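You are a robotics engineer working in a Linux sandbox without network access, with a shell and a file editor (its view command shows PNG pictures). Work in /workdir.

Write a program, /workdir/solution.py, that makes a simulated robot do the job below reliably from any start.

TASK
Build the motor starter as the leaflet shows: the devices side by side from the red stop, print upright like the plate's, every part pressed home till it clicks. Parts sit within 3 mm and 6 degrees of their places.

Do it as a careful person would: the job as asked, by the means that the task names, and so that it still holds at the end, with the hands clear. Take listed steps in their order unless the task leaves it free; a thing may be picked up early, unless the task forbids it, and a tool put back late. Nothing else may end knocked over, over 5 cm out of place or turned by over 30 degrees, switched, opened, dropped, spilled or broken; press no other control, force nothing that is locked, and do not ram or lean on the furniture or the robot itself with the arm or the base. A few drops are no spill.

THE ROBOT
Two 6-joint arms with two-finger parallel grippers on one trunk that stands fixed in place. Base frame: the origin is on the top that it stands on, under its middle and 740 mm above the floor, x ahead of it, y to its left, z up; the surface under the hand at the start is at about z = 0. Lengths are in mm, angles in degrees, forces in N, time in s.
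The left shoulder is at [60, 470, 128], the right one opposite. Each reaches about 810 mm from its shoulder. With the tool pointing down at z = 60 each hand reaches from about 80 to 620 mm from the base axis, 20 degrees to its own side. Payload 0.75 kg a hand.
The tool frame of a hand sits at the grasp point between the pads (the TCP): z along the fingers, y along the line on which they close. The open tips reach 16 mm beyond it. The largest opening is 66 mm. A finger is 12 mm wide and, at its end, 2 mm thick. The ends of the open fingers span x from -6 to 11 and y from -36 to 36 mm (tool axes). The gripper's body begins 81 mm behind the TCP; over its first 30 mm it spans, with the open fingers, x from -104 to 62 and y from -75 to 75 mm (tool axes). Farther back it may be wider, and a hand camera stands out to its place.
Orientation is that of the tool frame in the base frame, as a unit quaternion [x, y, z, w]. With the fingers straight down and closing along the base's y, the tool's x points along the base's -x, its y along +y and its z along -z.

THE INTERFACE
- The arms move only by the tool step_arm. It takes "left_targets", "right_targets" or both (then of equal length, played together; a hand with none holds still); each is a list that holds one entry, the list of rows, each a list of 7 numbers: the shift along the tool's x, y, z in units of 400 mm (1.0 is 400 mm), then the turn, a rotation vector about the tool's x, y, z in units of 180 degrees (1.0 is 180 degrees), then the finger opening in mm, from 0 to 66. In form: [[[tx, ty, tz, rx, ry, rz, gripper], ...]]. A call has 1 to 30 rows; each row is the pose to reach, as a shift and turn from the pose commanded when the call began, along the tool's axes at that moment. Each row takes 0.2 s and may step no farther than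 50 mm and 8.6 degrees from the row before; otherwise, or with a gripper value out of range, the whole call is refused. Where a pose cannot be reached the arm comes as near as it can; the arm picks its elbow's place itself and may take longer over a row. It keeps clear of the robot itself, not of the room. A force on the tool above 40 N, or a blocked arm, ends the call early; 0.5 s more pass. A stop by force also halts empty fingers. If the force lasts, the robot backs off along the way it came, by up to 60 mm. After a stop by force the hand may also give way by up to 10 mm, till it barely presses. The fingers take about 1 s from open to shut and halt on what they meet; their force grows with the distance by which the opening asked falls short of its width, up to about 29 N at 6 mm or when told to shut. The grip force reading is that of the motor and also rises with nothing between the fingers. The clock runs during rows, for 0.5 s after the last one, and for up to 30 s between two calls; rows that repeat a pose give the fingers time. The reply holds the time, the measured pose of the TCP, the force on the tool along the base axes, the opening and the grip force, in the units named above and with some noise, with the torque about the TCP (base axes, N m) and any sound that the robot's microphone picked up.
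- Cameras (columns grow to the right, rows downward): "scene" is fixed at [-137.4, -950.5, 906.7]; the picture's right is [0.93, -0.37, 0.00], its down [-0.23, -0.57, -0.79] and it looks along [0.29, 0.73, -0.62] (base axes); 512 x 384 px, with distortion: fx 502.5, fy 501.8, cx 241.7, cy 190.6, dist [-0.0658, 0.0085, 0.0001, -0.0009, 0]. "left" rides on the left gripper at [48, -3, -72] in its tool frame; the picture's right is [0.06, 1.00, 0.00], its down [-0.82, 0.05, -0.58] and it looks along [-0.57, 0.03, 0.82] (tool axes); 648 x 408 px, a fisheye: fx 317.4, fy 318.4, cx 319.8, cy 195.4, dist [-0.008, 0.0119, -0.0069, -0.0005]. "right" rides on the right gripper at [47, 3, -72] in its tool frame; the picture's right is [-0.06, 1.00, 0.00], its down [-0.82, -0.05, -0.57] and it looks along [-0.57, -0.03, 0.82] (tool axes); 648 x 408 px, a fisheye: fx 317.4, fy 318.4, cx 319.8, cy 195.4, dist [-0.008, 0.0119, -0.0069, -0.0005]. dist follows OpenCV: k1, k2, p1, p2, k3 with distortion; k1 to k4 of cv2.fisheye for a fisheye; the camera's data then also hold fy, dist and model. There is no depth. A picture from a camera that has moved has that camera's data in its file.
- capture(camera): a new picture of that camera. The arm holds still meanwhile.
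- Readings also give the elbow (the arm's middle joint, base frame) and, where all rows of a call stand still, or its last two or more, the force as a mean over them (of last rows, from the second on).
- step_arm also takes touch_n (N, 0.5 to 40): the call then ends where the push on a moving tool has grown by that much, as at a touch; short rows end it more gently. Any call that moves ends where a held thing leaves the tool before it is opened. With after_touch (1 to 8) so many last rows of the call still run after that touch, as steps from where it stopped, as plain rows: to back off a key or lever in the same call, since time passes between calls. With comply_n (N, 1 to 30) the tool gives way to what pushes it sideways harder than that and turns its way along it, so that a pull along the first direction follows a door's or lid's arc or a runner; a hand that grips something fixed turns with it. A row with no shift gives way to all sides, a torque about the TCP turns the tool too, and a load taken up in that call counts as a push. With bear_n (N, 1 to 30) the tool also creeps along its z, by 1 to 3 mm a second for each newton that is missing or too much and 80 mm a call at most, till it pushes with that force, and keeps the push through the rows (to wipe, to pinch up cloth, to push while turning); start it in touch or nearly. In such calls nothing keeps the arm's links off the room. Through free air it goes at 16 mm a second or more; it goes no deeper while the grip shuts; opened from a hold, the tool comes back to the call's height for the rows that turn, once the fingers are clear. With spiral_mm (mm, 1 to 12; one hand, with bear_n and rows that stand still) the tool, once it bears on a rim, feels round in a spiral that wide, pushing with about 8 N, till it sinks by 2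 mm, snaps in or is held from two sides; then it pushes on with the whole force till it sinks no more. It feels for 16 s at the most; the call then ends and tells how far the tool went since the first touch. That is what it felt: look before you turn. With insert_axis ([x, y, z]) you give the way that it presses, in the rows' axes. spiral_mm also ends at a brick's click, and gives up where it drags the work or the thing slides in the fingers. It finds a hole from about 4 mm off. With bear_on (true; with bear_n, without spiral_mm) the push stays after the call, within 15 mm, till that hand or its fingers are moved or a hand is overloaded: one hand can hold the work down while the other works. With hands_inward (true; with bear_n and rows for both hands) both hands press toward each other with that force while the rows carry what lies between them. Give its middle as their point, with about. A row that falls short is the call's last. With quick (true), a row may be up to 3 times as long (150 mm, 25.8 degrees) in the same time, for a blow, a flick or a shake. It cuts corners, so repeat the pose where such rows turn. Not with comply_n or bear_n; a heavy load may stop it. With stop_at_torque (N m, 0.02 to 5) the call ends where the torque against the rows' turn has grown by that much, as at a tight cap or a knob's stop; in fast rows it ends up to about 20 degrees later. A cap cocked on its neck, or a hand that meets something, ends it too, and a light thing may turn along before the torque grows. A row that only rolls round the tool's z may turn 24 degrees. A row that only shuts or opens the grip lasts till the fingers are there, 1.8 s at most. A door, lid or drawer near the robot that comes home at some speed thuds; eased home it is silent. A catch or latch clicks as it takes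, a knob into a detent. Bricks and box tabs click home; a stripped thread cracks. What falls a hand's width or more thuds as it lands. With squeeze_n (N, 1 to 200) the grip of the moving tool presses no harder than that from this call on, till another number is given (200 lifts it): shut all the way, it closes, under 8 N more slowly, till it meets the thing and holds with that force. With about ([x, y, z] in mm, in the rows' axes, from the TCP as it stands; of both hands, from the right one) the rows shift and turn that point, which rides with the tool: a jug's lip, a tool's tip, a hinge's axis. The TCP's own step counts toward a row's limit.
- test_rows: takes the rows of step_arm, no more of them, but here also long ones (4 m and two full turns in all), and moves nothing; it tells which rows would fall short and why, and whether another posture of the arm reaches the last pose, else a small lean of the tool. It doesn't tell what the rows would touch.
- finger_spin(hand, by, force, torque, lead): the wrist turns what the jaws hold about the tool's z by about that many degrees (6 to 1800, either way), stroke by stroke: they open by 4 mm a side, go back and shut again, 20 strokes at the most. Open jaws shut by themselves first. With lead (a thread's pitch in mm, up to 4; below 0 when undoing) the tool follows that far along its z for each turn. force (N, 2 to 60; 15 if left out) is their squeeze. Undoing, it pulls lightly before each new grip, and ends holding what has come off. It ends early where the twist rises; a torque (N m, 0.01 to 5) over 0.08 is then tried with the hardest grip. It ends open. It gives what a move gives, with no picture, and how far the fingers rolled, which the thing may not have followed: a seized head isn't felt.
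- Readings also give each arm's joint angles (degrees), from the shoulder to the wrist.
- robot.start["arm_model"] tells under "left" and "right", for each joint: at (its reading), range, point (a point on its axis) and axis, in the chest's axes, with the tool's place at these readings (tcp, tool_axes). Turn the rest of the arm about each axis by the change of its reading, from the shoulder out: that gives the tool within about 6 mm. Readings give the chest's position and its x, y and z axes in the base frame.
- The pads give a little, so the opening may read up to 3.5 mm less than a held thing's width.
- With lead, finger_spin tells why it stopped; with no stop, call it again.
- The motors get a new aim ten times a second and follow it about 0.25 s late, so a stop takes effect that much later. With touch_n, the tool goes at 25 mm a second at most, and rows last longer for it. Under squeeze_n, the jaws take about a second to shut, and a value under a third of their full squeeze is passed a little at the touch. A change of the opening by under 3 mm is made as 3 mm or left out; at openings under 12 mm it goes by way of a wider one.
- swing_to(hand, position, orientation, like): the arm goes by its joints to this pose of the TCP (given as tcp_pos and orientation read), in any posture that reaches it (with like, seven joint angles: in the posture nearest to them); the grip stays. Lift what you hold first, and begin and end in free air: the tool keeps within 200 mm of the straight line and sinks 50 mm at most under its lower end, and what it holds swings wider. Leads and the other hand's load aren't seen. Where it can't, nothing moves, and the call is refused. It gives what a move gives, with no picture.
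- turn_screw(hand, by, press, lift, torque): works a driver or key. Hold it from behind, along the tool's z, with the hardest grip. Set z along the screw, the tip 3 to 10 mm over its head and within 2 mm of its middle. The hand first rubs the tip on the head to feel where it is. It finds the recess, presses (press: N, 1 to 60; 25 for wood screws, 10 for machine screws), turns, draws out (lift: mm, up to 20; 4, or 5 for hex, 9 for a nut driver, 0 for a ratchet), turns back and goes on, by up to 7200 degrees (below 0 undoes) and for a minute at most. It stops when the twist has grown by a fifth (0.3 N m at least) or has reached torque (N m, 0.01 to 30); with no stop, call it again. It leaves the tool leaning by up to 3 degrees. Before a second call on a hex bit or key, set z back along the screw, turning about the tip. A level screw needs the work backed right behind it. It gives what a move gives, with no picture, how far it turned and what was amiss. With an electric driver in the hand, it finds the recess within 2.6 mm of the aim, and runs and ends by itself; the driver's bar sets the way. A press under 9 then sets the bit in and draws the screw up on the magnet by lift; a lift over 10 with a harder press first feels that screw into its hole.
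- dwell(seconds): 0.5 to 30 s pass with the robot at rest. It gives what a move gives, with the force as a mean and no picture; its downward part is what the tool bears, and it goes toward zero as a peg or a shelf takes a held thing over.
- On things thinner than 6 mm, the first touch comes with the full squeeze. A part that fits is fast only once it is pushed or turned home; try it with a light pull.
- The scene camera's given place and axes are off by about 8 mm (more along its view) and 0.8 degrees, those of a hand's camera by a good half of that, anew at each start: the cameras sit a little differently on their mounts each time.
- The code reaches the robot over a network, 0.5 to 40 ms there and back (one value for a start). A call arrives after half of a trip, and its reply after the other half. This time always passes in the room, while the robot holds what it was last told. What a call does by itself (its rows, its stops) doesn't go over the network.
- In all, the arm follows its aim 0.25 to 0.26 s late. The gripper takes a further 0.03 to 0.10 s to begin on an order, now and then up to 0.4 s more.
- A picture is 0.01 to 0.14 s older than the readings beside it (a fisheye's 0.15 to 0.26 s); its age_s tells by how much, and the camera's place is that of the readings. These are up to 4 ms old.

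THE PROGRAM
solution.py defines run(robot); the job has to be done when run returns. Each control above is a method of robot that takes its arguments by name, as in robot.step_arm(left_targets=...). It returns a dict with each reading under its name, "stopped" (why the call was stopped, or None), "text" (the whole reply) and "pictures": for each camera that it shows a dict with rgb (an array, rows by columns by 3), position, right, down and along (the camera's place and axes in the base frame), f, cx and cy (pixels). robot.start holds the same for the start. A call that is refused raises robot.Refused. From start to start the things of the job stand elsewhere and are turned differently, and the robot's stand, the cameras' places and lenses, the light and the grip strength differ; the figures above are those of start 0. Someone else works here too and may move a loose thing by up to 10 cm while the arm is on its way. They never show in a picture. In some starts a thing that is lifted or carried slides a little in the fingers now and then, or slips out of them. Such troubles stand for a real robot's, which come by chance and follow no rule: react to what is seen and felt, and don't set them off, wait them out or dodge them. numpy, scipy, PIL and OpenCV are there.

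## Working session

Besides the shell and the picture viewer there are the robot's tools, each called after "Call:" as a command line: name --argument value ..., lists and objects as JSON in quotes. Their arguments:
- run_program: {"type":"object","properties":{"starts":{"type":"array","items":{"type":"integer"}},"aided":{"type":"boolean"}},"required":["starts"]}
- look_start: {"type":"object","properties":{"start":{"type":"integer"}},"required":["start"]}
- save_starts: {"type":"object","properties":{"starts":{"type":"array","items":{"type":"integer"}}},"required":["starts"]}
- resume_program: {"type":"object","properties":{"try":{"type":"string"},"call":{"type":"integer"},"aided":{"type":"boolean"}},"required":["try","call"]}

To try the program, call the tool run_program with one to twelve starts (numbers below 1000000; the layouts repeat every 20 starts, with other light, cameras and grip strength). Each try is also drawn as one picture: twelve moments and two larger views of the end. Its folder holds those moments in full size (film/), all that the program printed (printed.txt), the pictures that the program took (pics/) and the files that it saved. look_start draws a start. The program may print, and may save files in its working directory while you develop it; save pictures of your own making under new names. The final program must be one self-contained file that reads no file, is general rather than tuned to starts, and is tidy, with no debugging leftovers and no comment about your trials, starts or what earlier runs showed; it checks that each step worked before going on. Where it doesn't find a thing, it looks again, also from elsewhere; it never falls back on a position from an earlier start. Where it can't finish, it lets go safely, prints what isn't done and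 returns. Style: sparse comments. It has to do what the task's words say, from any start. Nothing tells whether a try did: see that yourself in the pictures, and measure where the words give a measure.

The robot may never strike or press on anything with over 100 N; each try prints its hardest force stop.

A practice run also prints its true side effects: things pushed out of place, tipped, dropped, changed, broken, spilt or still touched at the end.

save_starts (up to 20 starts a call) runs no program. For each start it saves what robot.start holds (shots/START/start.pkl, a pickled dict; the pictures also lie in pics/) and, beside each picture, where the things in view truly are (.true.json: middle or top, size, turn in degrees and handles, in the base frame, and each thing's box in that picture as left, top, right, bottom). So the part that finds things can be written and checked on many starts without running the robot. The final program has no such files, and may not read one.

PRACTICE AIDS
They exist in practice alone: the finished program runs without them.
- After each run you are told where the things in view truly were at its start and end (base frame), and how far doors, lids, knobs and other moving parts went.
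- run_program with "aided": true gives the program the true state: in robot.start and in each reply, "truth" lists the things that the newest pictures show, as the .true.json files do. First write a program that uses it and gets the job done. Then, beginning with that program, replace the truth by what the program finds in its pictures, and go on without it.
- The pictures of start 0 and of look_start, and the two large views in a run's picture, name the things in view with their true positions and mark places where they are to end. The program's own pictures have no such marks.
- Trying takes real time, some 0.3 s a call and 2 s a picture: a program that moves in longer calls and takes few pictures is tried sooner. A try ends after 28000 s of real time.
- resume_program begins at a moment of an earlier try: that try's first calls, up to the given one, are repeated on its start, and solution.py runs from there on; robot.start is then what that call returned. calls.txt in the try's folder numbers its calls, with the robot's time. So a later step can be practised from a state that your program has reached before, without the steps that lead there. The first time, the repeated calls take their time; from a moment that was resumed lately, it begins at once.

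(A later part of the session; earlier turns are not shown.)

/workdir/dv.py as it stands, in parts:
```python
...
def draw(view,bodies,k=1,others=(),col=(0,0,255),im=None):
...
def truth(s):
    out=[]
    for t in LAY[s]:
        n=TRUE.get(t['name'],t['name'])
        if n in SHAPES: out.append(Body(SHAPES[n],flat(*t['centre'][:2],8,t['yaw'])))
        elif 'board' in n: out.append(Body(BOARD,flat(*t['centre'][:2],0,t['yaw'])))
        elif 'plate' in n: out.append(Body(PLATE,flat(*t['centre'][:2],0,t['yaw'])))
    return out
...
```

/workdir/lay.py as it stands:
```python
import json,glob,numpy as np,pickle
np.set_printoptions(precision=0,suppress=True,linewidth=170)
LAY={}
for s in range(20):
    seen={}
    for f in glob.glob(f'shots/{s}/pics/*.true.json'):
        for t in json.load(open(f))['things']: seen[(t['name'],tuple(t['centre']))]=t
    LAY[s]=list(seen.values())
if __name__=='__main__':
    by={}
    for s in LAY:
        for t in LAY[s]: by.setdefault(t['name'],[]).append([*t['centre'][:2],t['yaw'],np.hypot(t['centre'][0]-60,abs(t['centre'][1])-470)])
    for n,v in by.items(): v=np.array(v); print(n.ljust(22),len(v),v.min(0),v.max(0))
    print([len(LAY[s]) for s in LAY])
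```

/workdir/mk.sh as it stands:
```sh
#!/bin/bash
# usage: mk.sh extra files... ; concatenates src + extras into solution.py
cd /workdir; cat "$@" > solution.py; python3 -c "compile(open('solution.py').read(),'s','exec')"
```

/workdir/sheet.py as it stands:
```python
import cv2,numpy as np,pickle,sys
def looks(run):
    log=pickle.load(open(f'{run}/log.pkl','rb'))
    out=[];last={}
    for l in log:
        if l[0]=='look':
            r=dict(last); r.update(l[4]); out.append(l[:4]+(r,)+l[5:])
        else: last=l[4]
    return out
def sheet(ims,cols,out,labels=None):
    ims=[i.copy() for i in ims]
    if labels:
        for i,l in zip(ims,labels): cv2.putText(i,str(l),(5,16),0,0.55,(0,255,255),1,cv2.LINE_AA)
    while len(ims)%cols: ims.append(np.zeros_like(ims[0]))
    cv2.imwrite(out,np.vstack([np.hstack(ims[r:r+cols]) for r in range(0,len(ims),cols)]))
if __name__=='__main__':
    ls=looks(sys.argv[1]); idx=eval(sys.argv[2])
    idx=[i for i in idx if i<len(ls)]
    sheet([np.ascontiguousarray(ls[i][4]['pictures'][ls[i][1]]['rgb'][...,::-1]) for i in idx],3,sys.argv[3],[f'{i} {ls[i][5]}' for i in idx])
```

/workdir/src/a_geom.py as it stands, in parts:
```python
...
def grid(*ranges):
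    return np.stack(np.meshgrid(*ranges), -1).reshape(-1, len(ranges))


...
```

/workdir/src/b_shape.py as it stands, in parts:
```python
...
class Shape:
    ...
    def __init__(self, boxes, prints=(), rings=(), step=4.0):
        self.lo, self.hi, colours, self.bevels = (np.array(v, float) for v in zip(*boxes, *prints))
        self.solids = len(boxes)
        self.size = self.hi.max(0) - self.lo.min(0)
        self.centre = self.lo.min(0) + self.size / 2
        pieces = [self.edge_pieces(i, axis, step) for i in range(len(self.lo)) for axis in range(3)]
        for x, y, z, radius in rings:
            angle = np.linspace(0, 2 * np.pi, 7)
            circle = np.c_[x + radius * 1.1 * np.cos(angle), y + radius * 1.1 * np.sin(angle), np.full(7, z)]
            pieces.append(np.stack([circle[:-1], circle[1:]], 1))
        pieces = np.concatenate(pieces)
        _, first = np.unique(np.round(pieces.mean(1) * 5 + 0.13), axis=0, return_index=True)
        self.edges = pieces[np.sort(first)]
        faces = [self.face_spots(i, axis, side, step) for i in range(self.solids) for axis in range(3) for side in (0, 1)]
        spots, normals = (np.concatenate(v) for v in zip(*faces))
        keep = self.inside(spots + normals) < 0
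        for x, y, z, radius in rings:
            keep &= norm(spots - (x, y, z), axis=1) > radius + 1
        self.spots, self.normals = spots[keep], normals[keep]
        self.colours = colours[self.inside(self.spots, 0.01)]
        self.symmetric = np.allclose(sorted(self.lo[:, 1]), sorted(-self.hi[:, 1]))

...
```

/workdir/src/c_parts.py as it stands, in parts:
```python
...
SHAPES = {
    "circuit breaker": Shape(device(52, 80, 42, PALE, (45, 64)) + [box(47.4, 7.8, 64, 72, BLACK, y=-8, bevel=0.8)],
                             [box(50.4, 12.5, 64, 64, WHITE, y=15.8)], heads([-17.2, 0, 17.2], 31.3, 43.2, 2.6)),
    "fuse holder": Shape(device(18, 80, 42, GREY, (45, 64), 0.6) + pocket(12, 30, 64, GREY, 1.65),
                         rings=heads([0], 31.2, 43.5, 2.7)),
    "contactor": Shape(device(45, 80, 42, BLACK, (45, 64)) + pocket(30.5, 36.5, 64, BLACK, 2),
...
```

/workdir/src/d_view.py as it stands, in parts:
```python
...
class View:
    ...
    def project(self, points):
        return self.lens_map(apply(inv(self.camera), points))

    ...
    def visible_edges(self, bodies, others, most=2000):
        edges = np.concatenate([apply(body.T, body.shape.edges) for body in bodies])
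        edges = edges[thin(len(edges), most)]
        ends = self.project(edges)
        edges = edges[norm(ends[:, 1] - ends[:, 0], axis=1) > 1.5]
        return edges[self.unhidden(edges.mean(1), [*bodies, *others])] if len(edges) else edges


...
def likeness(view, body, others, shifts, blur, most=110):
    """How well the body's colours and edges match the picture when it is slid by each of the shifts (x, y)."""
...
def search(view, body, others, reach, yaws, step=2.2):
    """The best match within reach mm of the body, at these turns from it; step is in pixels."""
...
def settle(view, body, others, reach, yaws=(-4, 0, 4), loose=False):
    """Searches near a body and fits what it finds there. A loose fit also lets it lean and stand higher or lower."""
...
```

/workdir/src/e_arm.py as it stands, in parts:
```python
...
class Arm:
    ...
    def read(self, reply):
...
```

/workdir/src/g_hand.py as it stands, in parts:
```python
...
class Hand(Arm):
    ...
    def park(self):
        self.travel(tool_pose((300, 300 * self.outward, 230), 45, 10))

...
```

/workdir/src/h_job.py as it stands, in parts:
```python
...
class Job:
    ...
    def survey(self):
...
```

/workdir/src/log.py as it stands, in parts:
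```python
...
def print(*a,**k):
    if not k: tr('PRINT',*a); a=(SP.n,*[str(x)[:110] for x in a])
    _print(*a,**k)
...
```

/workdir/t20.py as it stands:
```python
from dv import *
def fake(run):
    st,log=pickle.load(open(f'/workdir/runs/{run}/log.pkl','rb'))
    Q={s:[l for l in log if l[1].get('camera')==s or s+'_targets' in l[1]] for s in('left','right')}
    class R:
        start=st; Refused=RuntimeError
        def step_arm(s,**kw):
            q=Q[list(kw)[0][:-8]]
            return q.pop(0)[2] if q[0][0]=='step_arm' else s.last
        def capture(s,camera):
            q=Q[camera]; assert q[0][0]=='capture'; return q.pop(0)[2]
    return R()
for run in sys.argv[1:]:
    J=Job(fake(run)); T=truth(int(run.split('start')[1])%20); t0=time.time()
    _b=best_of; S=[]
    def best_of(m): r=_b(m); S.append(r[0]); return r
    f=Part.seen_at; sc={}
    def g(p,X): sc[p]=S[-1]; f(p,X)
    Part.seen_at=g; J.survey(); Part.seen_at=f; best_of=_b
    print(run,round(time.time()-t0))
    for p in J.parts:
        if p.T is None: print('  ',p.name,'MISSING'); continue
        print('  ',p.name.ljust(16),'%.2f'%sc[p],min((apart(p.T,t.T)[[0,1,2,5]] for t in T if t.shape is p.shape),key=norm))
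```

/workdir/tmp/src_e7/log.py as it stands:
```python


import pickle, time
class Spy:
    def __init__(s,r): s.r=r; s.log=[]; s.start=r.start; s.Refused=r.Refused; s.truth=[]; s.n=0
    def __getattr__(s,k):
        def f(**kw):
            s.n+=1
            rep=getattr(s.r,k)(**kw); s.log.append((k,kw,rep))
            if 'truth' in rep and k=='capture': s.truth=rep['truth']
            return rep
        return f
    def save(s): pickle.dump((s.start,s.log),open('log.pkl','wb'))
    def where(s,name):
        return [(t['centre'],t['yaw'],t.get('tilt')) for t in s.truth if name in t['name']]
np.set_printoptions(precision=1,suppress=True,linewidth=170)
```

```bash
cd /workdir && python3 - <<'EOF'
s=open('t20.py').read()
s=s.replace("from dv import *","from dv import *\nimport dv").replace("    _b=best_of; S=[]\n    def best_of(m): r=_b(m); S.append(r[0]); return r\n","    _b=best_of; S=[]\n    def bo(m): r=_b(m); S.append(r[0]); return r\n    dv.best_of=bo\n").replace("best_of=_b","dv.best_of=_b")
open('t20.py','w').write(s)
EOF
python3 t20.py 010_start0 010_start3
```

```text
010_start0 16
   circuit breaker  0.80 [ 7.11 -1.66  3.99 -0.97]
   fuse holder      0.64 [ 5.77 -1.35  1.51 -1.09]
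   contactor        0.59 [ 5.54 -2.06  2.53 -0.76]
   timer            0.71 [ 8.15 -2.    0.02 -1.16]
   relay socket     0.53 [ 6.69 -2.35  0.19 -1.07]
   grey terminal    0.83 [1.39 4.84 0.69 1.48]
   grey terminal    0.80 [0.61 5.38 0.97 2.07]
   grey terminal    0.79 [4.91 1.71 1.22 0.95]
   blue terminal    0.62 [ 5.13  1.3  -0.23  0.92]
   earth terminal   0.62 [1.4  7.49 1.2  1.44]
   end stop         0.87 [1.61 6.3  0.82 1.39]
   fuse carrier     0.94 [5.44 3.62 0.48 2.05]
   auxiliary block  0.73 [ 5.99 -3.2   1.48 -1.58]
   relay            0.77 [0.73 8.65 1.13 1.15]
   marker MISSING
010_start3 17
   circuit breaker  0.81 [4.27 3.31 3.31 0.39]
   fuse holder      0.61 [4.68 5.06 1.64 0.83]
   contactor        0.59 [5.11 5.32 2.09 0.71]
   timer            0.78 [ 3.41  4.68  0.9  -0.07]
   relay socket     0.56 [5.83 5.43 0.3  0.3 ]
   grey terminal    0.77 [ 7.9  -1.07  1.55  0.81]
   grey terminal    0.76 [4.48 3.95 1.57 2.28]
   grey terminal    0.74 [4.36 2.34 1.   1.97]
   blue terminal    0.68 [ 9.37 -1.61  0.52  1.66]
   earth terminal   0.65 [4.94 6.22 1.36 2.32]
   end stop         0.85 [4.56 4.03 1.69 1.42]
   fuse carrier     0.97 [9.01 1.45 0.99 2.  ]
   auxiliary block  0.73 [4.41 7.09 1.08 0.43]
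   relay            0.76 [4.53 6.23 1.16 1.53]
   marker MISSING
```

```bash
cd /workdir && cat > t21.py <<'EOF'
from dv import *
exec(open('t20.py').read().split('for run in')[0])
run=sys.argv[1]; J=Job(fake(run)); H=J.hands['right']; H.park(); V=H.survey(); T=[t for t in truth(int(run[-1])) if t.shape is SHAPES['marker']][0]
ims=[]
for v in V:
    sc,b=settle(v,T,[],14); 
    c,e=likeness(v,b,[],np.zeros((1,2)),1.2,250); g=likeness(v,T,[],grid(*[np.arange(-24,25,4.)]*2),2.1,30)[0].max()
    print(sc,c,e,g,b.centre,search(v,T,[],26,[0],3)[0],len(v.visible_edges([b],[])))
    m=v.project(b.centre).astype(int); ims.append(draw(v,[b],6)[max(0,m[1]-30)*6:,max(0,m[0]-40)*6:][:360,:480])
sheet([cv2.resize(i,(480,360)) for i in ims],3,'tmp/a.png')
EOF
python3 t21.py 010_start0
```

```text
0.1625329854703303 [0.18] [0.9] 0.19893019 [ 395.46 -367.57   19.39] 0.18811442745049112 61
0.23493801245351945 [0.26] [0.9] 0.30862936 [ 397.3  -366.85   19.19] 0.29268462944900187 88
0.22855174777871787 [0.24] [0.97] 0.18419047 [ 398.97 -369.79   19.73] 0.28570911236540725 68
```

```bash
cd /workdir && sed -i 's/self.inside(self.spots, 0.01)/self.inside(self.spots, 0.3)/' src/b_shape.py && python3 t20.py 010_start1 010_start2 | cut -c1-25 | paste - - - - && ./mk.sh src/[a-h]_*.py src/log.py
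```

```text
010_start1 15	   circuit breaker  0.73 	   fuse holder      0.51 	   contactor        0.51 
   timer            0.70 	   relay socket     0.61 	   grey terminal    0.83 	   grey terminal    0.78 
   grey terminal    0.77 	   blue terminal    0.72 	   earth terminal   0.65 	   end stop         0.83 
   fuse carrier     0.96 	   auxiliary block  0.73 	   relay            0.81 	   marker           0.63 
010_start2 17	   circuit breaker  0.81 	   fuse holder      0.56 	   contactor        0.48 
   timer            0.75 	   relay socket     0.51 	   grey terminal    0.78 	   grey terminal    0.69 
   grey terminal    0.68 	   blue terminal    0.63 	   earth terminal   0.61 	   end stop         0.75 
   fuse carrier     0.92 	   auxiliary block  0.73 	   relay            0.77 	   marker           0.61 
```

Call:
run_program --starts '[3,8]' --aided true

```text
start 3: the program ran to its end; ended at 831 s after 496 calls; force stops 0; side effects: ms socket is still touched; picture: runs/011_start3/film.png
truly, at the start (base frame, mm): circuit breaker middle [243.0, 337.0, 44.0], turned -83.0 degrees; fuse holder middle [248.0, 262.0, 43.0], turned -90.0 degrees; rail contactor middle [253.0, 191.0, 42.0], turned -84.0 degrees; blue timer middle [372.0, 357.0, 42.0], turned -88.0 degrees; relay socket middle [376.0, 295.0, 27.0], turned -81.0 degrees; grey terminal middle [213.0, -244.0, 31.0], turned -90.0 degrees; grey terminal middle [210.0, -296.0, 31.0], turned -97.0 degrees; grey terminal middle [208.0, -347.0, 31.0], turned -91.0 degrees; blue terminal middle [205.0, -401.0, 31.0], turned -95.0 degrees; earth terminal middle [298.0, -248.0, 31.0], turned -88.0 degrees; end stop middle [295.0, -303.0, 27.0], turned -90.0 degrees; fuse carrier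 middle [292.0, -363.0, 19.0], turned -89.0 degrees; auxiliary block middle [382.0, 213.0, 20.0], turned -82.0 degrees; orange relay middle [379.0, -282.0, 25.0], turned -89.0 degrees; yellow marker middle [375.0, -367.0, 19.0], turned -89.0 degrees; mounting plate middle [270.0, -25.0, 24.0], turned -90.0 degrees
truly, at the end (base frame, mm): circuit breaker middle [270.0, 94.0, 51.0], turned -92.0 degrees; fuse holder middle [269.0, 59.0, 48.0], turned -92.0 degrees; rail contactor middle [268.0, 26.0, 49.0], turned -92.0 degrees; blue timer middle [248.0, -16.0, 50.0], turned -95.0 degrees; relay socket middle [311.0, 279.0, 137.0], turned -89.0 degrees; grey terminal middle [213.0, -244.0, 31.0], turned -90.0 degrees; grey terminal middle [210.0, -296.0, 31.0], turned -97.0 degrees; grey terminal middle [208.0, -347.0, 31.0], turned -91.0 degrees; blue terminal middle [205.0, -401.0, 31.0], turned -95.0 degrees; earth terminal middle [298.0, -248.0, 31.0], turned -88.0 degrees; end stop middle [295.0, -303.0, 27.0], turned -90.0 degrees; fuse carrier middle [292.0, -363.0, 19.0], turned -89.0 degrees; auxiliary block middle [381.0, 217.0, 20.0], turned -84.0 degrees; orange relay middle [379.0, -282.0, 25.0], turned -89.0 degrees; yellow marker middle [375.0, -367.0, 19.0], turned -89.0 degrees; switchgear kit board middle [317.0, 277.0, 4.0], turned -88.0 degrees
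178 timer: it doesn't click
229 timer: it doesn't click
276 timer: it doesn't click
325 timer: it doesn't click
381 timer: it doesn't show in its place
447 relay socket: it doesn't click
470 relay socket: it doesn't click
478 relay socket: the plate doesn't show
482 relay socket: the plate doesn't show
486 relay socket: it doesn't show between the fingers
489 relay socket: the plate doesn't show
491 relay socket: the plate doesn't show
491 Stopping: the relay socket can't be fitted
495 The left hand can't be cleared: it doesn't show between the fingers
496 Not done: relay socket, grey terminal, grey terminal, grey terminal, blue terminal, earth terminal, end stop, 
calls 496 t 831.2 cpu 35

start 8: the program ran to its end; ended at 1326 s after 794 calls; force stops 0; side effects: none; picture: runs/011_start8/film.png
truly, at the start (base frame, mm): circuit breaker middle [225.0, 350.0, 44.0], turned -84.0 degrees; fuse holder middle [229.0, 275.0, 43.0], turned -91.0 degrees; rail contactor middle [233.0, 204.0, 42.0], turned -85.0 degrees; blue timer middle [354.0, 369.0, 42.0], turned -89.0 degrees; relay socket middle [358.0, 307.0, 27.0], turned -82.0 degrees; grey terminal middle [218.0, -256.0, 31.0], turned -96.0 degrees; grey terminal middle [210.0, -308.0, 31.0], turned -103.0 degrees; grey terminal middle [201.0, -359.0, 31.0], turned -97.0 degrees; blue terminal middle [193.0, -412.0, 31.0], turned -101.0 degrees; earth terminal middle [302.0, -270.0, 31.0], turned -94.0 degrees; end stop middle [293.0, -324.0, 27.0], turned -96.0 degrees; fuse carrier middle [284.0, -384.0, 19.0], turned -95.0 degrees; auxiliary block middle [362.0, 225.0, 20.0], turned -83.0 degrees; orange relay middle [379.0, -313.0, 25.0], turned -95.0 degrees; yellow marker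 middle [366.0, -397.0, 19.0], turned -95.0 degrees; mounting plate middle [270.0, -25.0, 24.0], turned -90.0 degrees
truly, at the end (base frame, mm): circuit breaker middle [270.0, 74.0, 49.0], turned -91.0 degrees; fuse holder middle [270.0, 38.0, 48.0], turned -91.0 degrees; rail contactor middle [269.0, 6.0, 47.0], turned -90.0 degrees; blue timer middle [269.0, -26.0, 47.0], turned -91.0 degrees; relay socket middle [341.0, 287.0, 27.0], turned -91.0 degrees; grey terminal middle [218.0, -256.0, 31.0], turned -96.0 degrees; grey terminal middle [210.0, -308.0, 31.0], turned -103.0 degrees; grey terminal middle [201.0, -359.0, 31.0], turned -97.0 degrees; blue terminal middle [193.0, -412.0, 31.0], turned -101.0 degrees; earth terminal middle [302.0, -270.0, 31.0], turned -94.0 degrees; end stop middle [293.0, -324.0, 27.0], turned -96.0 degrees; fuse carrier middle [284.0, -384.0, 19.0], turned -95.0 degrees; auxiliary block middle [362.0, 225.0, 20.0], turned -83.0 degrees; orange relay middle [379.0, -313.0, 25.0], turned -95.0 degrees; yellow marker middle [366.0, -397.0, 19.0], turned -95.0 degrees; switchgear kit board middle [297.0, 284.0, 4.0], turned -87.0 degrees
172 timer: it doesn't click
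215 timer: it doesn't click
261 timer: it doesn't click
304 timer: it doesn't click
354 timer: it doesn't click
448 relay socket: it doesn't click
504 relay socket: it doesn't click
559 relay socket: it doesn't click
613 relay socket: it doesn't click
669 relay socket: it doesn't click
724 relay socket: it doesn't click
780 relay socket: it doesn't click
780 Stopping: the relay socket can't be fitted
794 Not done: relay socket, grey terminal, grey terminal, grey terminal, blue terminal, earth terminal, end stop, 
calls 794 t 1325.9 cpu 37
```

```bash
cd /workdir && sed -n 1,125p runs/011_start8/trace.txt | cut -c1-215 | grep -v "seen" | sed -n 1,75p
```

```text
13 right [ 0.  -0.3  0.2  2.2  1.9 -1.5  0.   0.   2.6] 5 [258.8 -20.9]
25 left [-0.   0.3 -0.2 -2.9  0.  -0.9 -0.  -0.   1. ] 5 [278.6 -19. ]
26 TAKE circuit breaker std
35   obs [ 7.7 -0.9 86.  -0.1 -0.   0.4] held [-0.5  0.3 -1.9  0.1 -0.1  0.4] 0.54 plate [-0.2  0.9 -0.   0.1  0.   0.1] 0.74 ([269.0, 61.0, 134.0], -90.0, 0)
37   obs [ 4.1  0.8 14.8 -0.  -0.1  0.4] held [-0.5  0.2 -2.   0.1 -0.2  0.5] 0.55 plate [ 0.7 -0.3  0.2  0.1 -0.1 -0.2] 0.64 ([271.0, 65.0, 63.0], -90.0, 0)
39   obs [ 0.7  1.4  7.8  0.  -0.1  0.1] held [-0.5  0.3 -2.   0.2 -0.2  0.4] 0.55 plate [-0.2 -0.2 -0.4  0.1  0.   0.1] 0.60 ([271.0, 69.0, 56.0], -90.0, 0)
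42    bear 6.0 [277.2  74.   15.9] [ 0.8 -1.8  5.3]
43   obs [ 0.3  0.3  2.1 -0.4  0.4 -0.3] held [-0.5  0.4 -2.   0.2 -0.2  0.4] 0.56 plate [-0.1 -0.   0.5  0.  -0.   0.1] 0.65 ([270.0, 68.0, 50.0], -90.0, 0)
44    bear 12.0 [277.2  73.9  15.8] [-0.7  0.5  8.9]
45    bear 18.0 [277.2  74.1  15.4] [-0.1  0.1 14.7]
46    >> snap None
46    bear 24.0 [276.7  73.8  14.8] [-0.  -1.  22.5]
47    bear -0.0 [276.6  74.   15. ] [-2.1  2.7 -7. ]
50  DONE circuit breaker [ 0.3  0.2  1.7  0.2  0.2 -0.4] 0.58 nominal y 68.5 ([270.0, 69.0, 49.0], -90.0, 0) t 120.9
51 TAKE fuse holder std
61   obs [ 8.6 -0.1 88.   0.3 -0.3  0.2] held [-0.2  0.6 -1.2  0.6 -0.5  0.2] 0.55 plate [-0.  -0.3 -0.1  0.  -0.  -0.1] 0.73 ([270.0, 25.0, 135.0], -90.0, 0)
63   obs [ 3.8  2.1 14.6  0.2 -0.3 -0.1] held [-0.2  0.6 -1.2  0.5 -0.5  0.2] 0.54 plate [ 0.7 -0.2  0.3 -0.   0.2  0. ] 0.54 ([272.0, 29.0, 62.0], -90.0, 0)
65   obs [-0.3 -0.1  8.   0.2  0.9 -0.3] held [-0.9  0.8 -1.1  0.7  0.4  0.1] 0.53 plate [ 0.2 -0.   0.5 -0.1 -0.   0.1] 0.56 ([270.0, 32.0, 56.0], -90.0, 1)
67    bear 6.0 [278.   38.4  19.5] [ 1.  -0.8  7.3]
68   obs [-0.5  0.6  5.7  0.3  1.  -0.1] held [-1.1  0.8 -1.1  0.7  0.5  0.1] 0.51 plate [ 0.4 -0.  -0.2 -0.1  0.1  0. ] 0.55 ([270.0, 32.0, 53.0], -90.0, 1)
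69    bear -0.0 [278.   38.5  19.6] [ 0.6 -1.8 -0.2]
71   obs [-0.5 -0.6  9.  -0.1  0.2 -0. ] held [-1.1  0.8 -1.1  0.7  0.6  0.1] 0.52 plate [-0.1 -0.1  0.3  0.1 -0.  -0. ] 0.56 ([269.0, 33.0, 57.0], -90.0, 1)
74    bear 6.0 [278.3  37.4  19.3] [-2.8  4.9  5.5]
75   obs [-0.9  1.1  5.6  0.1  1.9 -0. ] held [-2.5  0.8 -1.   0.7  2.2  0.2] 0.50 plate [ 0.2 -0.1 -0.2 -0.   0.1 -0. ] 0.55 ([271.0, 32.0, 53.0], -90.0, 2)
76    bear -0.0 [278.4  37.4  19.4] [ 0.1  0.6 -0.1]
78   obs [ 0.1  1.   9.5  0.  -0.1  0.2] held [-2.5  0.8 -1.   0.7  2.2  0.2] 0.50 plate [-1.2 -0.2 -0.2 -0.   0.2 -0.1] 0.54 ([271.0, 33.0, 57.0], -90.0, 1)
82    bear 6.0 [277.8  38.1  19.2] [-1.1  1.9  6.5]
83   obs [-0.3  0.6  5.7  0.   0.8 -0. ] held [-3.   0.8 -1.   0.7  2.8  0.3] 0.52 plate [ 0.7  0.2 -0.2 -0.  -0.1  0.1] 0.54 ([271.0, 32.0, 53.0], -90.0, 1)
84    bear -0.0 [277.8  38.1  19.9] [-1.3  3.7 -1.2]
86   obs [ 0.1  0.5  9.1 -0.2 -0.3  0.1] held [-3.   0.7 -1.   0.6  2.8  0.3] 0.52 plate [-0.1 -0.3  0.6 -0.   0.3 -0. ] 0.53 ([270.0, 33.0, 57.0], -90.0, 1)
88    bear 6.0 [277.7  37.1  15.8] [-1.7  3.5  4.9]
89   obs [-0.1  0.4  2.3 -0.4  2.4  0.1] held [-4.6  0.7 -0.8  0.7  4.6  0.4] 0.51 plate [-0.   0.4 -0.5  0.  -0.6  0.1] 0.53 ([271.0, 32.0, 50.0], -90.0, 3)
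90    >> snap None
90    bear 12.0 [277.5  37.3  14.3] [ 0.4  0.  10.8]
91    bear -0.0 [277.4  37.4  14.5] [-2.   3.7 -3.9]
94  DONE fuse holder [ 0.7  0.2  2.2 -0.7  1.  -0.2] 0.33 nominal y 33.0 ([270.0, 32.0, 48.0], -90.0, 3) t 186.7
95 TAKE contactor std
105   obs [ 9.6 -0.  89.5  0.2 -0.2 -0.2] held [-0.7  0.7 -0.7  0.6  0.4  0.1] 0.53 plate [-0.1  0.2 -0.2  0.1  0.1 -0.1] 0.71 ([270.0, -8.0, 135.0], -90.0, 0)
107   obs [ 4.6  1.9 14.8  0.1 -0.8 -0. ] held [-0.7  0.6 -1.   0.4  0.3  0.2] 0.51 plate [ 2.  -0.3  0.  -0.1  0.4  0. ] 0.55 ([272.0, -5.0, 61.0], -90.0, 0)
109   obs [ 0.3 -1.6  7.4  0.1  0.4 -0.2] held [-0.7  0.6 -0.9  0.4  0.3  0.2] 0.49 plate [-0.8 -0.3  0.1 -0.1 -0.   0.1] 0.54 ([268.0, -1.0, 54.0], -90.0, 1)
114    bear 6.0 [278.1   5.6  16.1] [ 0.2 -0.8  3.8]
115   obs [-0.7  0.2  2.6  0.1  2.4  0.1] held [-2.1  0.5 -1.1  0.2  1.9  0.2] 0.50 plate [-0.4  0.1 -0.1  0.  -0.2 -0.1] 0.54 ([270.0, 0.0, 49.0], -90.0, 3)
116    bear 12.0 [278.1   5.5  15.4] [-1.1  1.9 10.4]
117    bear 18.0 [278.1   5.5  15.3] [-1.8  3.5 15. ]
118    >> snap None
118    bear 24.0 [277.9   7.4  14.1] [-1.   2.4 20.9]
119    bear -0.0 [277.8   7.7  14.3] [-2.2  3.6 -6.6]
122  DONE contactor [ 0.3 -0.1  1.3 -0.3  0.6  0.2] 0.53 nominal y 1.0 ([270.0, 1.0, 47.0], -90.0, 0) t 232.3
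123 TAKE timer std
133   obs [15.   3.3 89.   1.9 -4.   0.3] held [-1.   0.5 -2.1  0.3  0.2  0.1] 0.67 plate [-1.1 -0.4  0.1 -0.   0.1  0.1] 0.55 ([272.0, -43.0, 135.0], -90.0, 4)
135   obs [ 4.9  0.3 16.1  0.1 -0.8  0. ] held [-1.   0.5 -2.1  0.4  0.1  0.2] 0.66 plate [ 0.6 -0.8 -0.4 -0.2  0.5 -0.1] 0.48 ([270.0, -35.0, 62.0], -90.0, 0)
137   obs [ 0.3 -0.   8.6  0.1  0.1 -0.1] held [-1.   0.5 -2.   0.3  0.2  0.1] 0.65 plate [ 0.2  0.3 -0.2 -0.  -0.2  0.1] 0.48 ([270.0, -31.0, 54.0], -90.0, 0)
139    bear 6.0 [278.8 -25.2  19.4] [-2.4  5.7  5.2]
140   obs [ 0.7  0.8  6.1  0.3  0.4 -0.1] held [-1.   0.5 -2.1  0.3  0.2  0.1] 0.66 plate [-0.3 -0.2 -0.1 -0.  -0.1  0. ] 0.48 ([271.0, -31.0, 52.0], -90.0, 0)
141    bear -0.0 [278.8 -25.   20.3] [-1.4  3.3 -1.7]
143   obs [ 0.4  0.4  7.7  0.3 -0.1 -0. ] held [-1.   0.5 -2.   0.4  0.2  0.1] 0.65 plate [ 0.3  0.1  0.1 -0.1  0.1 -0. ] 0.49 ([270.0, -31.0, 53.0], -90.0, 0)
149    bear 6.0 [279.1 -25.   19.5] [-2.4  5.8  2.8]
150   obs [-0.   0.9  6.   0.3 -0.1 -0.1] held [-1.   0.5 -2.   0.3  0.2  0.1] 0.67 plate [ 0.3 -0.1  0.1  0.2  0.1 -0. ] 0.48 ([271.0, -31.0, 52.0], -90.0, 0)
151    bear -0.0 [279.1 -25.1  21.4] [-0.2  0.4 -1.3]
153   obs [ 0.4  0.  11.8  0.1  0.1 -0. ] held [-0.9  0.5 -2.1  0.3  0.1  0.1] 0.64 plate [-0.7  0.5 -0.1  0.  -0.2  0.1] 0.48 ([270.0, -31.0, 57.0], -90.0, 0)
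155    bear 6.0 [278.9 -25.8  19.4] [-3.5  7.2  3.8]
156   obs [ 0.7  0.8  6.2  0.2  1.2 -0.1] held [-1.7  0.5 -2.1  0.4  0.9  0.1] 0.64 plate [ 0.1 -0.4 -0.2 -0.1  0.  -0. ] 0.48 ([271.0, -32.0, 52.0], -90.0, 1)
157    bear -0.0 [278.9 -25.8  20.2] [-0.4  1.2 -1.4]
159   obs [ 0.4 -0.2  8.   0.2  0.3 -0. ] held [-1.6  0.5 -1.9  0.4  0.9  0.2] 0.64 plate [ 0.3 -0.1  0.   0.   0.1 -0. ] 0.49 ([270.0, -31.0, 53.0], -90.0, 0)
164    bear 6.0 [278.7 -25.2  19.4] [ 2.  -4.6  7.2]
165   obs [ 0.7  0.6  6.1  0.5  0.3 -0.1] held [-1.4  0.5 -2.   0.4  0.7  0.1] 0.64 plate [ 0.   0.   0.  -0.  -0.1 -0. ] 0.47 ([270.0, -31.0, 52.0], -90.0, 0)
166    bear -0.0 [278.6 -25.1  19.8] [ 3.8 -8.6  1.8]
168   obs [-0.4 -0.2  9.6 -0.  -0.1  0. ] held [-1.4  0.6 -2.1  0.5  0.7  0.2] 0.64 plate [ 1.4  0.2  0.4  0.  -0.  -0. ] 0.47 ([270.0, -32.0, 55.0], -90.0, 0)
170    bear 6.0 [278.4 -25.2  18.9] [ 2.4 -4.8  7.7]
171   obs [ 0.2  0.   5.6 -0.1  0.2 -0. ] held [-1.5  0.5 -2.   0.4  0.7  0.1] 0.64 plate [-1.1 -0.  -0.2 -0.1  0.1  0.1] 0.47 ([270.0, -31.0, 51.0], -90.0, 1)
172    bear -0.0 [278.3 -25.2  19.1] [ 1.  -1.7 -2.2]
172 PRINT timer: it doesn't click
175   obs [13.5 -0.2 85.3  1.3 -3.3 -0.1] held [-1.4  0.6 -2.1  0.5  0.7  0.2] 0.65 plate [-0.3  0.2 -0.2  0.2 -0.3 -0.1] 0.54 ([269.0, -42.0, 131.0], -90.0, 4)
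177   obs [ 2.5  1.4 14.9 -0.   0.   0.1] held [-1.4  0.6 -2.   0.5  0.7  0.2] 0.64 plate [ 0.9  0.   0.1 -0.1  0.   0.1] 0.47 ([272.0, -34.0, 60.0], -90.0, 0)
179   obs [ 0.6  0.   8.9 -0.1 -0.3  0. ] held [-1.3  0.6 -2.   0.4  0.5  0.2] 0.66 plate [-0.7 -0.3  0.  -0.1  0.3 -0. ] 0.49 ([270.0, -31.0, 54.0], -90.0, 1)
```

View /workdir/runs/011_start8/film.png

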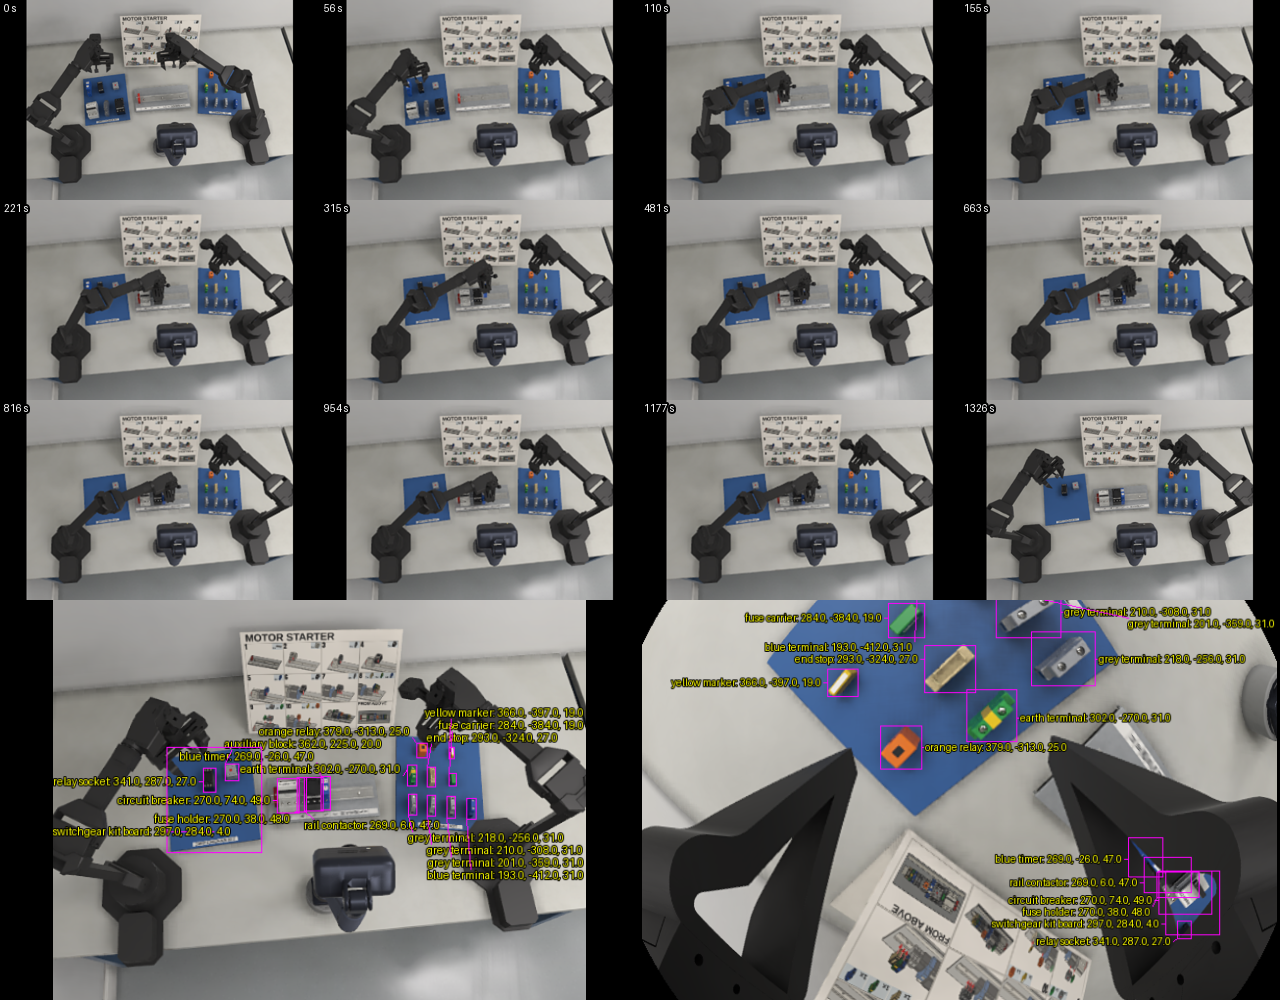

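```bash
cd /workdir && for r in 0 1 2; do python3 - <<EOF
import re
cur=[]
for l in open('runs/010_start$r/printed.txt'):
    m=re.match(r'   (down|\d+) \[(.*?)\]',l)
    if m: v=m.group(2).split(); cur.append('%s:(%s %s %s)'%(m.group(1),*v[:3]))
    if l.startswith('AFTER'): print($r,l.split()[1][:7].ljust(7),' '.join(cur)); cur=[]
EOF
done; grep -n "obs\|PRINT\|DONE\|>>" runs/011_start3/trace.txt | sed -n '100,135p' | cut -c1-190
```

```text
0 circuit down:(-0.2 -0.2 2.) 6:(-0.1 -0. 1.1) 12:(-0.3 -0.1 0.6) 18:(-0.3 -0.1 -0.) 24:(-1.4 0.1 -0.8)
0 fuse    down:(0.9 -0.3 0.1) 6:(1.4 0.1 -0.7) 12:(1.4 0.1 -0.8) 18:(1.5 0.3 -0.8) 24:(1.7 0.2 -0.9) 30:(1.6 0.2 -1.)
0 contact down:(0.6 0.5 4.2)
0 timer   down:(2.2 1. 5.5) 6:(2.1 1. 5.) 12:(2.1 0.7 4.5) 18:(2.2 0.6 -0.5)
0 relay   down:(0. -0.9 3.6) 6:(0.4 -0.9 2.) 12:(0.5 -1. -1.3)
0 grey    down:(-0.8 0.4 1.3) 6:(-1.1 0.8 0.4) 12:(-1.3 0.8 -0.1)
0 grey    down:(-0.6 -0. 1.1) 6:(-0.6 0.1 0.1) 12:(-0.7 0.1 -0.1) 18:(-0.9 -0.1 -1.1)
0 grey    down:(-0.3 -0.3 0.7) 6:(-0.7 -0.3 0.5) 12:(-0.7 -0.2 -0.6)
0 blue    down:(-0.1 -0.6 -0.1) 6:(-0.8 -0.2 -0.3) 12:(-0.4 -0.6 -1.4)
0 earth   down:(-0.2 -0.7 1.3) 6:(-0.2 -0.7 -0.4) 12:(-0.3 -0.8 -0.5) 18:(-0.7 -0.4 -1.5)
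0 end     down:(-0.5 -0.4 -0.1) 6:(-0.7 -0.4 -0.2) 12:(-0.6 -0.3 -0.4) 18:(-0.9 -0.2 -1.5)
0 fuse    down:(0.1 -0.3 3.8) 6:(0.7 -0.9 1.1) 12:(-0.3 -0.1 0.5) 18:(-0.8 -0.4 -0.3)
0 auxilia down:(1.4 0.9 2.6) 6:(1.5 0.8 1.8) 12:(3.2 1.1 1.3) 18:(1.1 0.2 -0.7)
0 relay   down:(-0.4 0.1 1.1) 6:(-0.1 -0.4 -1.3) 12:(-0.3 -0.4 -1.5) 18:(-0.1 -0.4 -2.6)
0 marker  down:(-0.2 0.1 0.8) 6:(-0.4 0.1 0.6) 12:(-1.4 -0.6 -2.4) 18:(-1.9 -0.3 -3.3)
1 circuit down:(0.2 -0.1 2.2) 6:(0.1 -0.3 1.2) 12:(0.2 -0.3 0.3) 18:(0. -0.4 -0.) 24:(0. -0.2 -0.1) 30:(-1.7 -0.2 -1.3)
1 fuse    down:(1. -0. 3.7) 6:(0.9 0.1 3.3) 12:(0.9 0. 1.9) 18:(0.5 -0. -1.2)
1 contact down:(2.2 0.8 5.1) 6:(1.5 0.4 1.5) 12:(1.1 0.4 0.4) 18:(1.1 0.5 -0.) 24:(-1.9 -0.1 -0.5)
1 timer   down:(1.4 -0.3 2.8) 6:(1.4 -0.3 2.6) 12:(1.4 -0.1 1.5) 18:(1.4 -0.2 -1.)
1 relay   down:(-0.4 -0.1 2.8) 6:(-0.2 -0. 1.5) 12:(-0.5 0.2 -0.5)
1 grey    down:(-0.7 0.5 1.7) 6:(-0.4 0.2 -0.) 12:(-0.5 0.3 -0.1) 18:(-1.1 0.3 -1.2)
1 grey    down:(-0.9 0.4 2.) 6:(-0.6 -0.7 -2.2) 12:(-0.7 -0.6 -2.4) 18:(-1. -0.2 -3.5)
1 grey    down:(-0.3 0.2 -0.1) 6:(-0.8 0.2 -0.2) 12:(-0.9 0.2 -0.3) 18:(-0.7 0.2 -1.)
1 blue    down:(-1.2 0.1 2.1) 6:(-0.5 -0.4 -0.2) 12:(-0.5 -0.5 -0.3) 18:(-0.8 -0.4 -1.4)
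1 earth   down:(-0.8 -0.1 0.1) 6:(-0.7 -0. 0.1) 12:(-0.3 0.1 -1.)
1 end     down:(-0.1 -0.3 0.1) 6:(-0.4 -0.2 0.) 12:(-0.4 -0.2 -0.) 18:(-0.1 0. -0.7)
2 circuit down:(0.2 -0. 1.4) 6:(0.2 -0.1 1.2) 12:(-0.1 -0.4 0.4) 18:(-0.1 -0.4 -0.) 24:(-1.1 -0.8 -0.7)
2 fuse    down:(1.5 0.5 5.2) 6:(1.3 0.6 4.2) 12:(1.4 0.2 3.3) 18:(1. 0.2 -1.5)
2 contact down:(-0.1 0.3 2.) 6:(-0.7 0.2 -0.2) 12:(-0.5 0.4 -0.7) 18:(-0.5 0.4 -0.6) 24:(-2.7 -0.4 -2.4)
2 timer   down:(1.3 1.1 5.1) 6:(1.5 1.1 4.5) 12:(1.4 0.5 -0.4)
2 relay   down:(0.2 -0.1 3.8) 6:(0.8 -0.1 2.2) 12:(0.8 -0. -1.6)
2 grey    down:(-0.8 -0.7 0.3) 6:(-0.9 -0.6 -0.1) 12:(-1.6 -0.5 -1.3)
2 grey    down:(-0.7 -0.5 0.5) 6:(-0.9 -0.4 -1.1) 12:(-1. -0.6 -1.3) 18:(-1.6 -0.2 -2.2)
2 grey    down:(-1. -0.1 -0.3) 6:(-1.2 0.3 -0.6) 12:(-1.6 0.3 -1.7)
2 blue    down:(-0.5 -0.4 0.3) 6:(-0.2 -0.3 -1.) 12:(-0.3 -0.3 -1.3) 18:(-0.8 -0.1 -2.4)
2 earth   down:(-0.7 -0.4 0.7) 6:(-1.3 -0.4 0.5) 12:(-1.4 -0.4 0.2) 18:(-0.8 -0.2 -0.7)
2 end     down:(-0.3 -0.1 0.) 6:(-0.4 0.4 -0.5) 12:(-0.6 0.6 -0.7) 18:(-0.3 0.2 -1.7)
2 fuse    down:(0. -0.8 2.6) 6:(-0. -0.6 -0.2) 12:(-1. -0.5 -0.5) 18:(-1.4 -0. -1.5)
2 auxilia down:(-0.1 0.1 2.3) 6:(0.1 0. 1.3) 12:(0.2 -0.1 1.2) 18:(0.2 -0. 1.1) 24:(-0.4 0.1 -0.4)
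2 relay   down:(0.2 -0.5 -0.7) 6:(-0.1 -0.5 -1.4) 12:(-0.3 -0.5 -2.4) 18:(0. -0.1 -3.1)
2 marker  down:(-0.1 0.2 0.8) 6:(-0.4 0.2 -1.) 12:(-0.4 -0.2 -2.1)
206:436   obs [ 3.8 -0.   4.2  0.9 -0.  -0.3] held [ 3.8 -0.  -0.5 -0.4 -6.2  1.2] 0.53 plate [-2.9  0.1 -0.2  0.4  0.1 -0.1] 0.31 ([269.0, -47.0, 36.0], -91.0, 2)
208:439   obs [ 2.8 -0.1  5.4  0.5 -0.4 -0. ] held [ 4.1 -0.  -0.5 -0.4 -6.9  1.3] 0.53 plate [-0.9 -0.5  0.2 -0.4 -0.  -0.3] 0.31 ([269.0, -45.0, 37.0], -91.0, 1)
210:446   obs [ 3.2 -0.1  7.5  0.3 -0.6  0.4] held [ 4.6 -0.1 -0.4 -0.8 -7.9  1.5] 0.53 plate [-3.6 -0.4 -0.4  0.3 -0.1 -0.3] 0.34 ([269.0, -42.0, 39.0], -91.0, 1)
212:447 PRINT relay socket: it doesn't click
213:450   obs [-0.  13.6 84.4  3.6 -6.9  1.3] held [ 4.6 -0.1 -0.4 -0.8 -7.9  1.6] 0.55 plate [ 1.6 -0.   0.1  0.1 -0.6 -0.1] 0.41 ([281.0, -38.0, 116.0], -91.0, 9)
214:452   obs [-0.5 -2.1 14.1  1.3 27.5 -1.5] held [ -5.5   0.3 -10.4  -0.1  20.6   0.4] 0.29 plate [-3.  -0.1  0.1  0.   0.4 -0. ] 0.34 ([265.0, -49.0, 60.0], -92.0, 49)
215:454   obs [12.9 -4.8 22.7  0.4 -2.  -0.5] held [-4.3 -0.3 -7.3  0.3 20.6  0.2] 0.34 plate [ 1.  -0.  -0.2  0.5 -0.1 -0. ] 0.33 ([264.0, -45.0, 67.0], -92.0, 20)
216:456   obs [13.  -4.9 25.5  0.7 -2.3 -0.3] held [-3.  -0.4 -3.6  0.5 20.6  0.3] 0.34 plate [-0.6  0.  -0.4 -0.1  0.2  0. ] 0.33 ([264.0, -45.0, 66.0], -92.0, 19)
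217:458   obs [12.  -5.2 27.7  0.8 -0.5 -0.1] held [-2.6 -0.4  0.5  0.7 22.7  0.4] 0.39 plate [-0.7  0.2  0.2  0.   0.4 -0.1] 0.36 ([263.0, -45.0, 64.0], -92.0, 20)
219:465   obs [ 4.8 -0.9  6.1  6.4  9.9 -0.4] held [-2.9  0.4  3.3  1.1 25.   0.1] 0.41 plate [-0.6 -0.3  0.4 -0.   0.5 -0.4] 0.31 ([265.0, -42.0, 41.0], -90.0, 29)
221:467    >> pop None
222:468   obs [ 0.8 -5.  15.9  1.5 13.9 -3.2] held [-8.2  0.2  8.4  0.5 38.7 -0.2] 0.55 plate [-0.3  0.2  0.1 -0.1 -0.1  0.1] 0.29 ([263.0, -40.0, 48.0], -95.0, 18)
223:470   obs [ 3.8  7.9 42.6  1.9  0.8 -0.4] held [-9.4  0.3  9.9  0.6 41.9 -0.4] 0.50 plate [-0.3  0.1  1.1 -0.3 -0.2  0.2] 0.33 ([276.0, -40.0, 76.0], -92.0, 2)
224:470 PRINT relay socket: it doesn't click
225:474   obs [-0.9 13.9 73.6 -0.1 -7.3  1.7] held [-5.8  0.4  7.   1.4 32.1 -0. ] 0.45 plate [-1.4 -0.3 -0.1  0.2 -0.5 -0. ] 0.38 ([282.0, -30.0, 106.0], -90.0, 5)
226:476   obs [24.6 12.  26.8 -0.5 -2.1  1.1] held [ -3.3   0.5 -10.3   0.3  33.2  -0.7] 0.33 plate [-2.9  0.1 -0.5 -0.2  0.2 -0.2] 0.35 ([280.0, -45.0, 74.0], -91.0, 32)
227:478 PRINT relay socket: the plate doesn't show
228:482 PRINT relay socket: the plate doesn't show
229:486 PRINT relay socket: it doesn't show between the fingers
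230:489 PRINT relay socket: the plate doesn't show
231:491 PRINT relay socket: the plate doesn't show
232:491 PRINT Stopping: the relay socket can't be fitted
234:495 PRINT The left hand can't be cleared: it doesn't show between the fingers
235:496 PRINT Not done: relay socket, grey terminal, grey terminal, grey terminal, blue terminal, earth terminal, end stop, fuse carrier, auxiliary block, relay, marker
```

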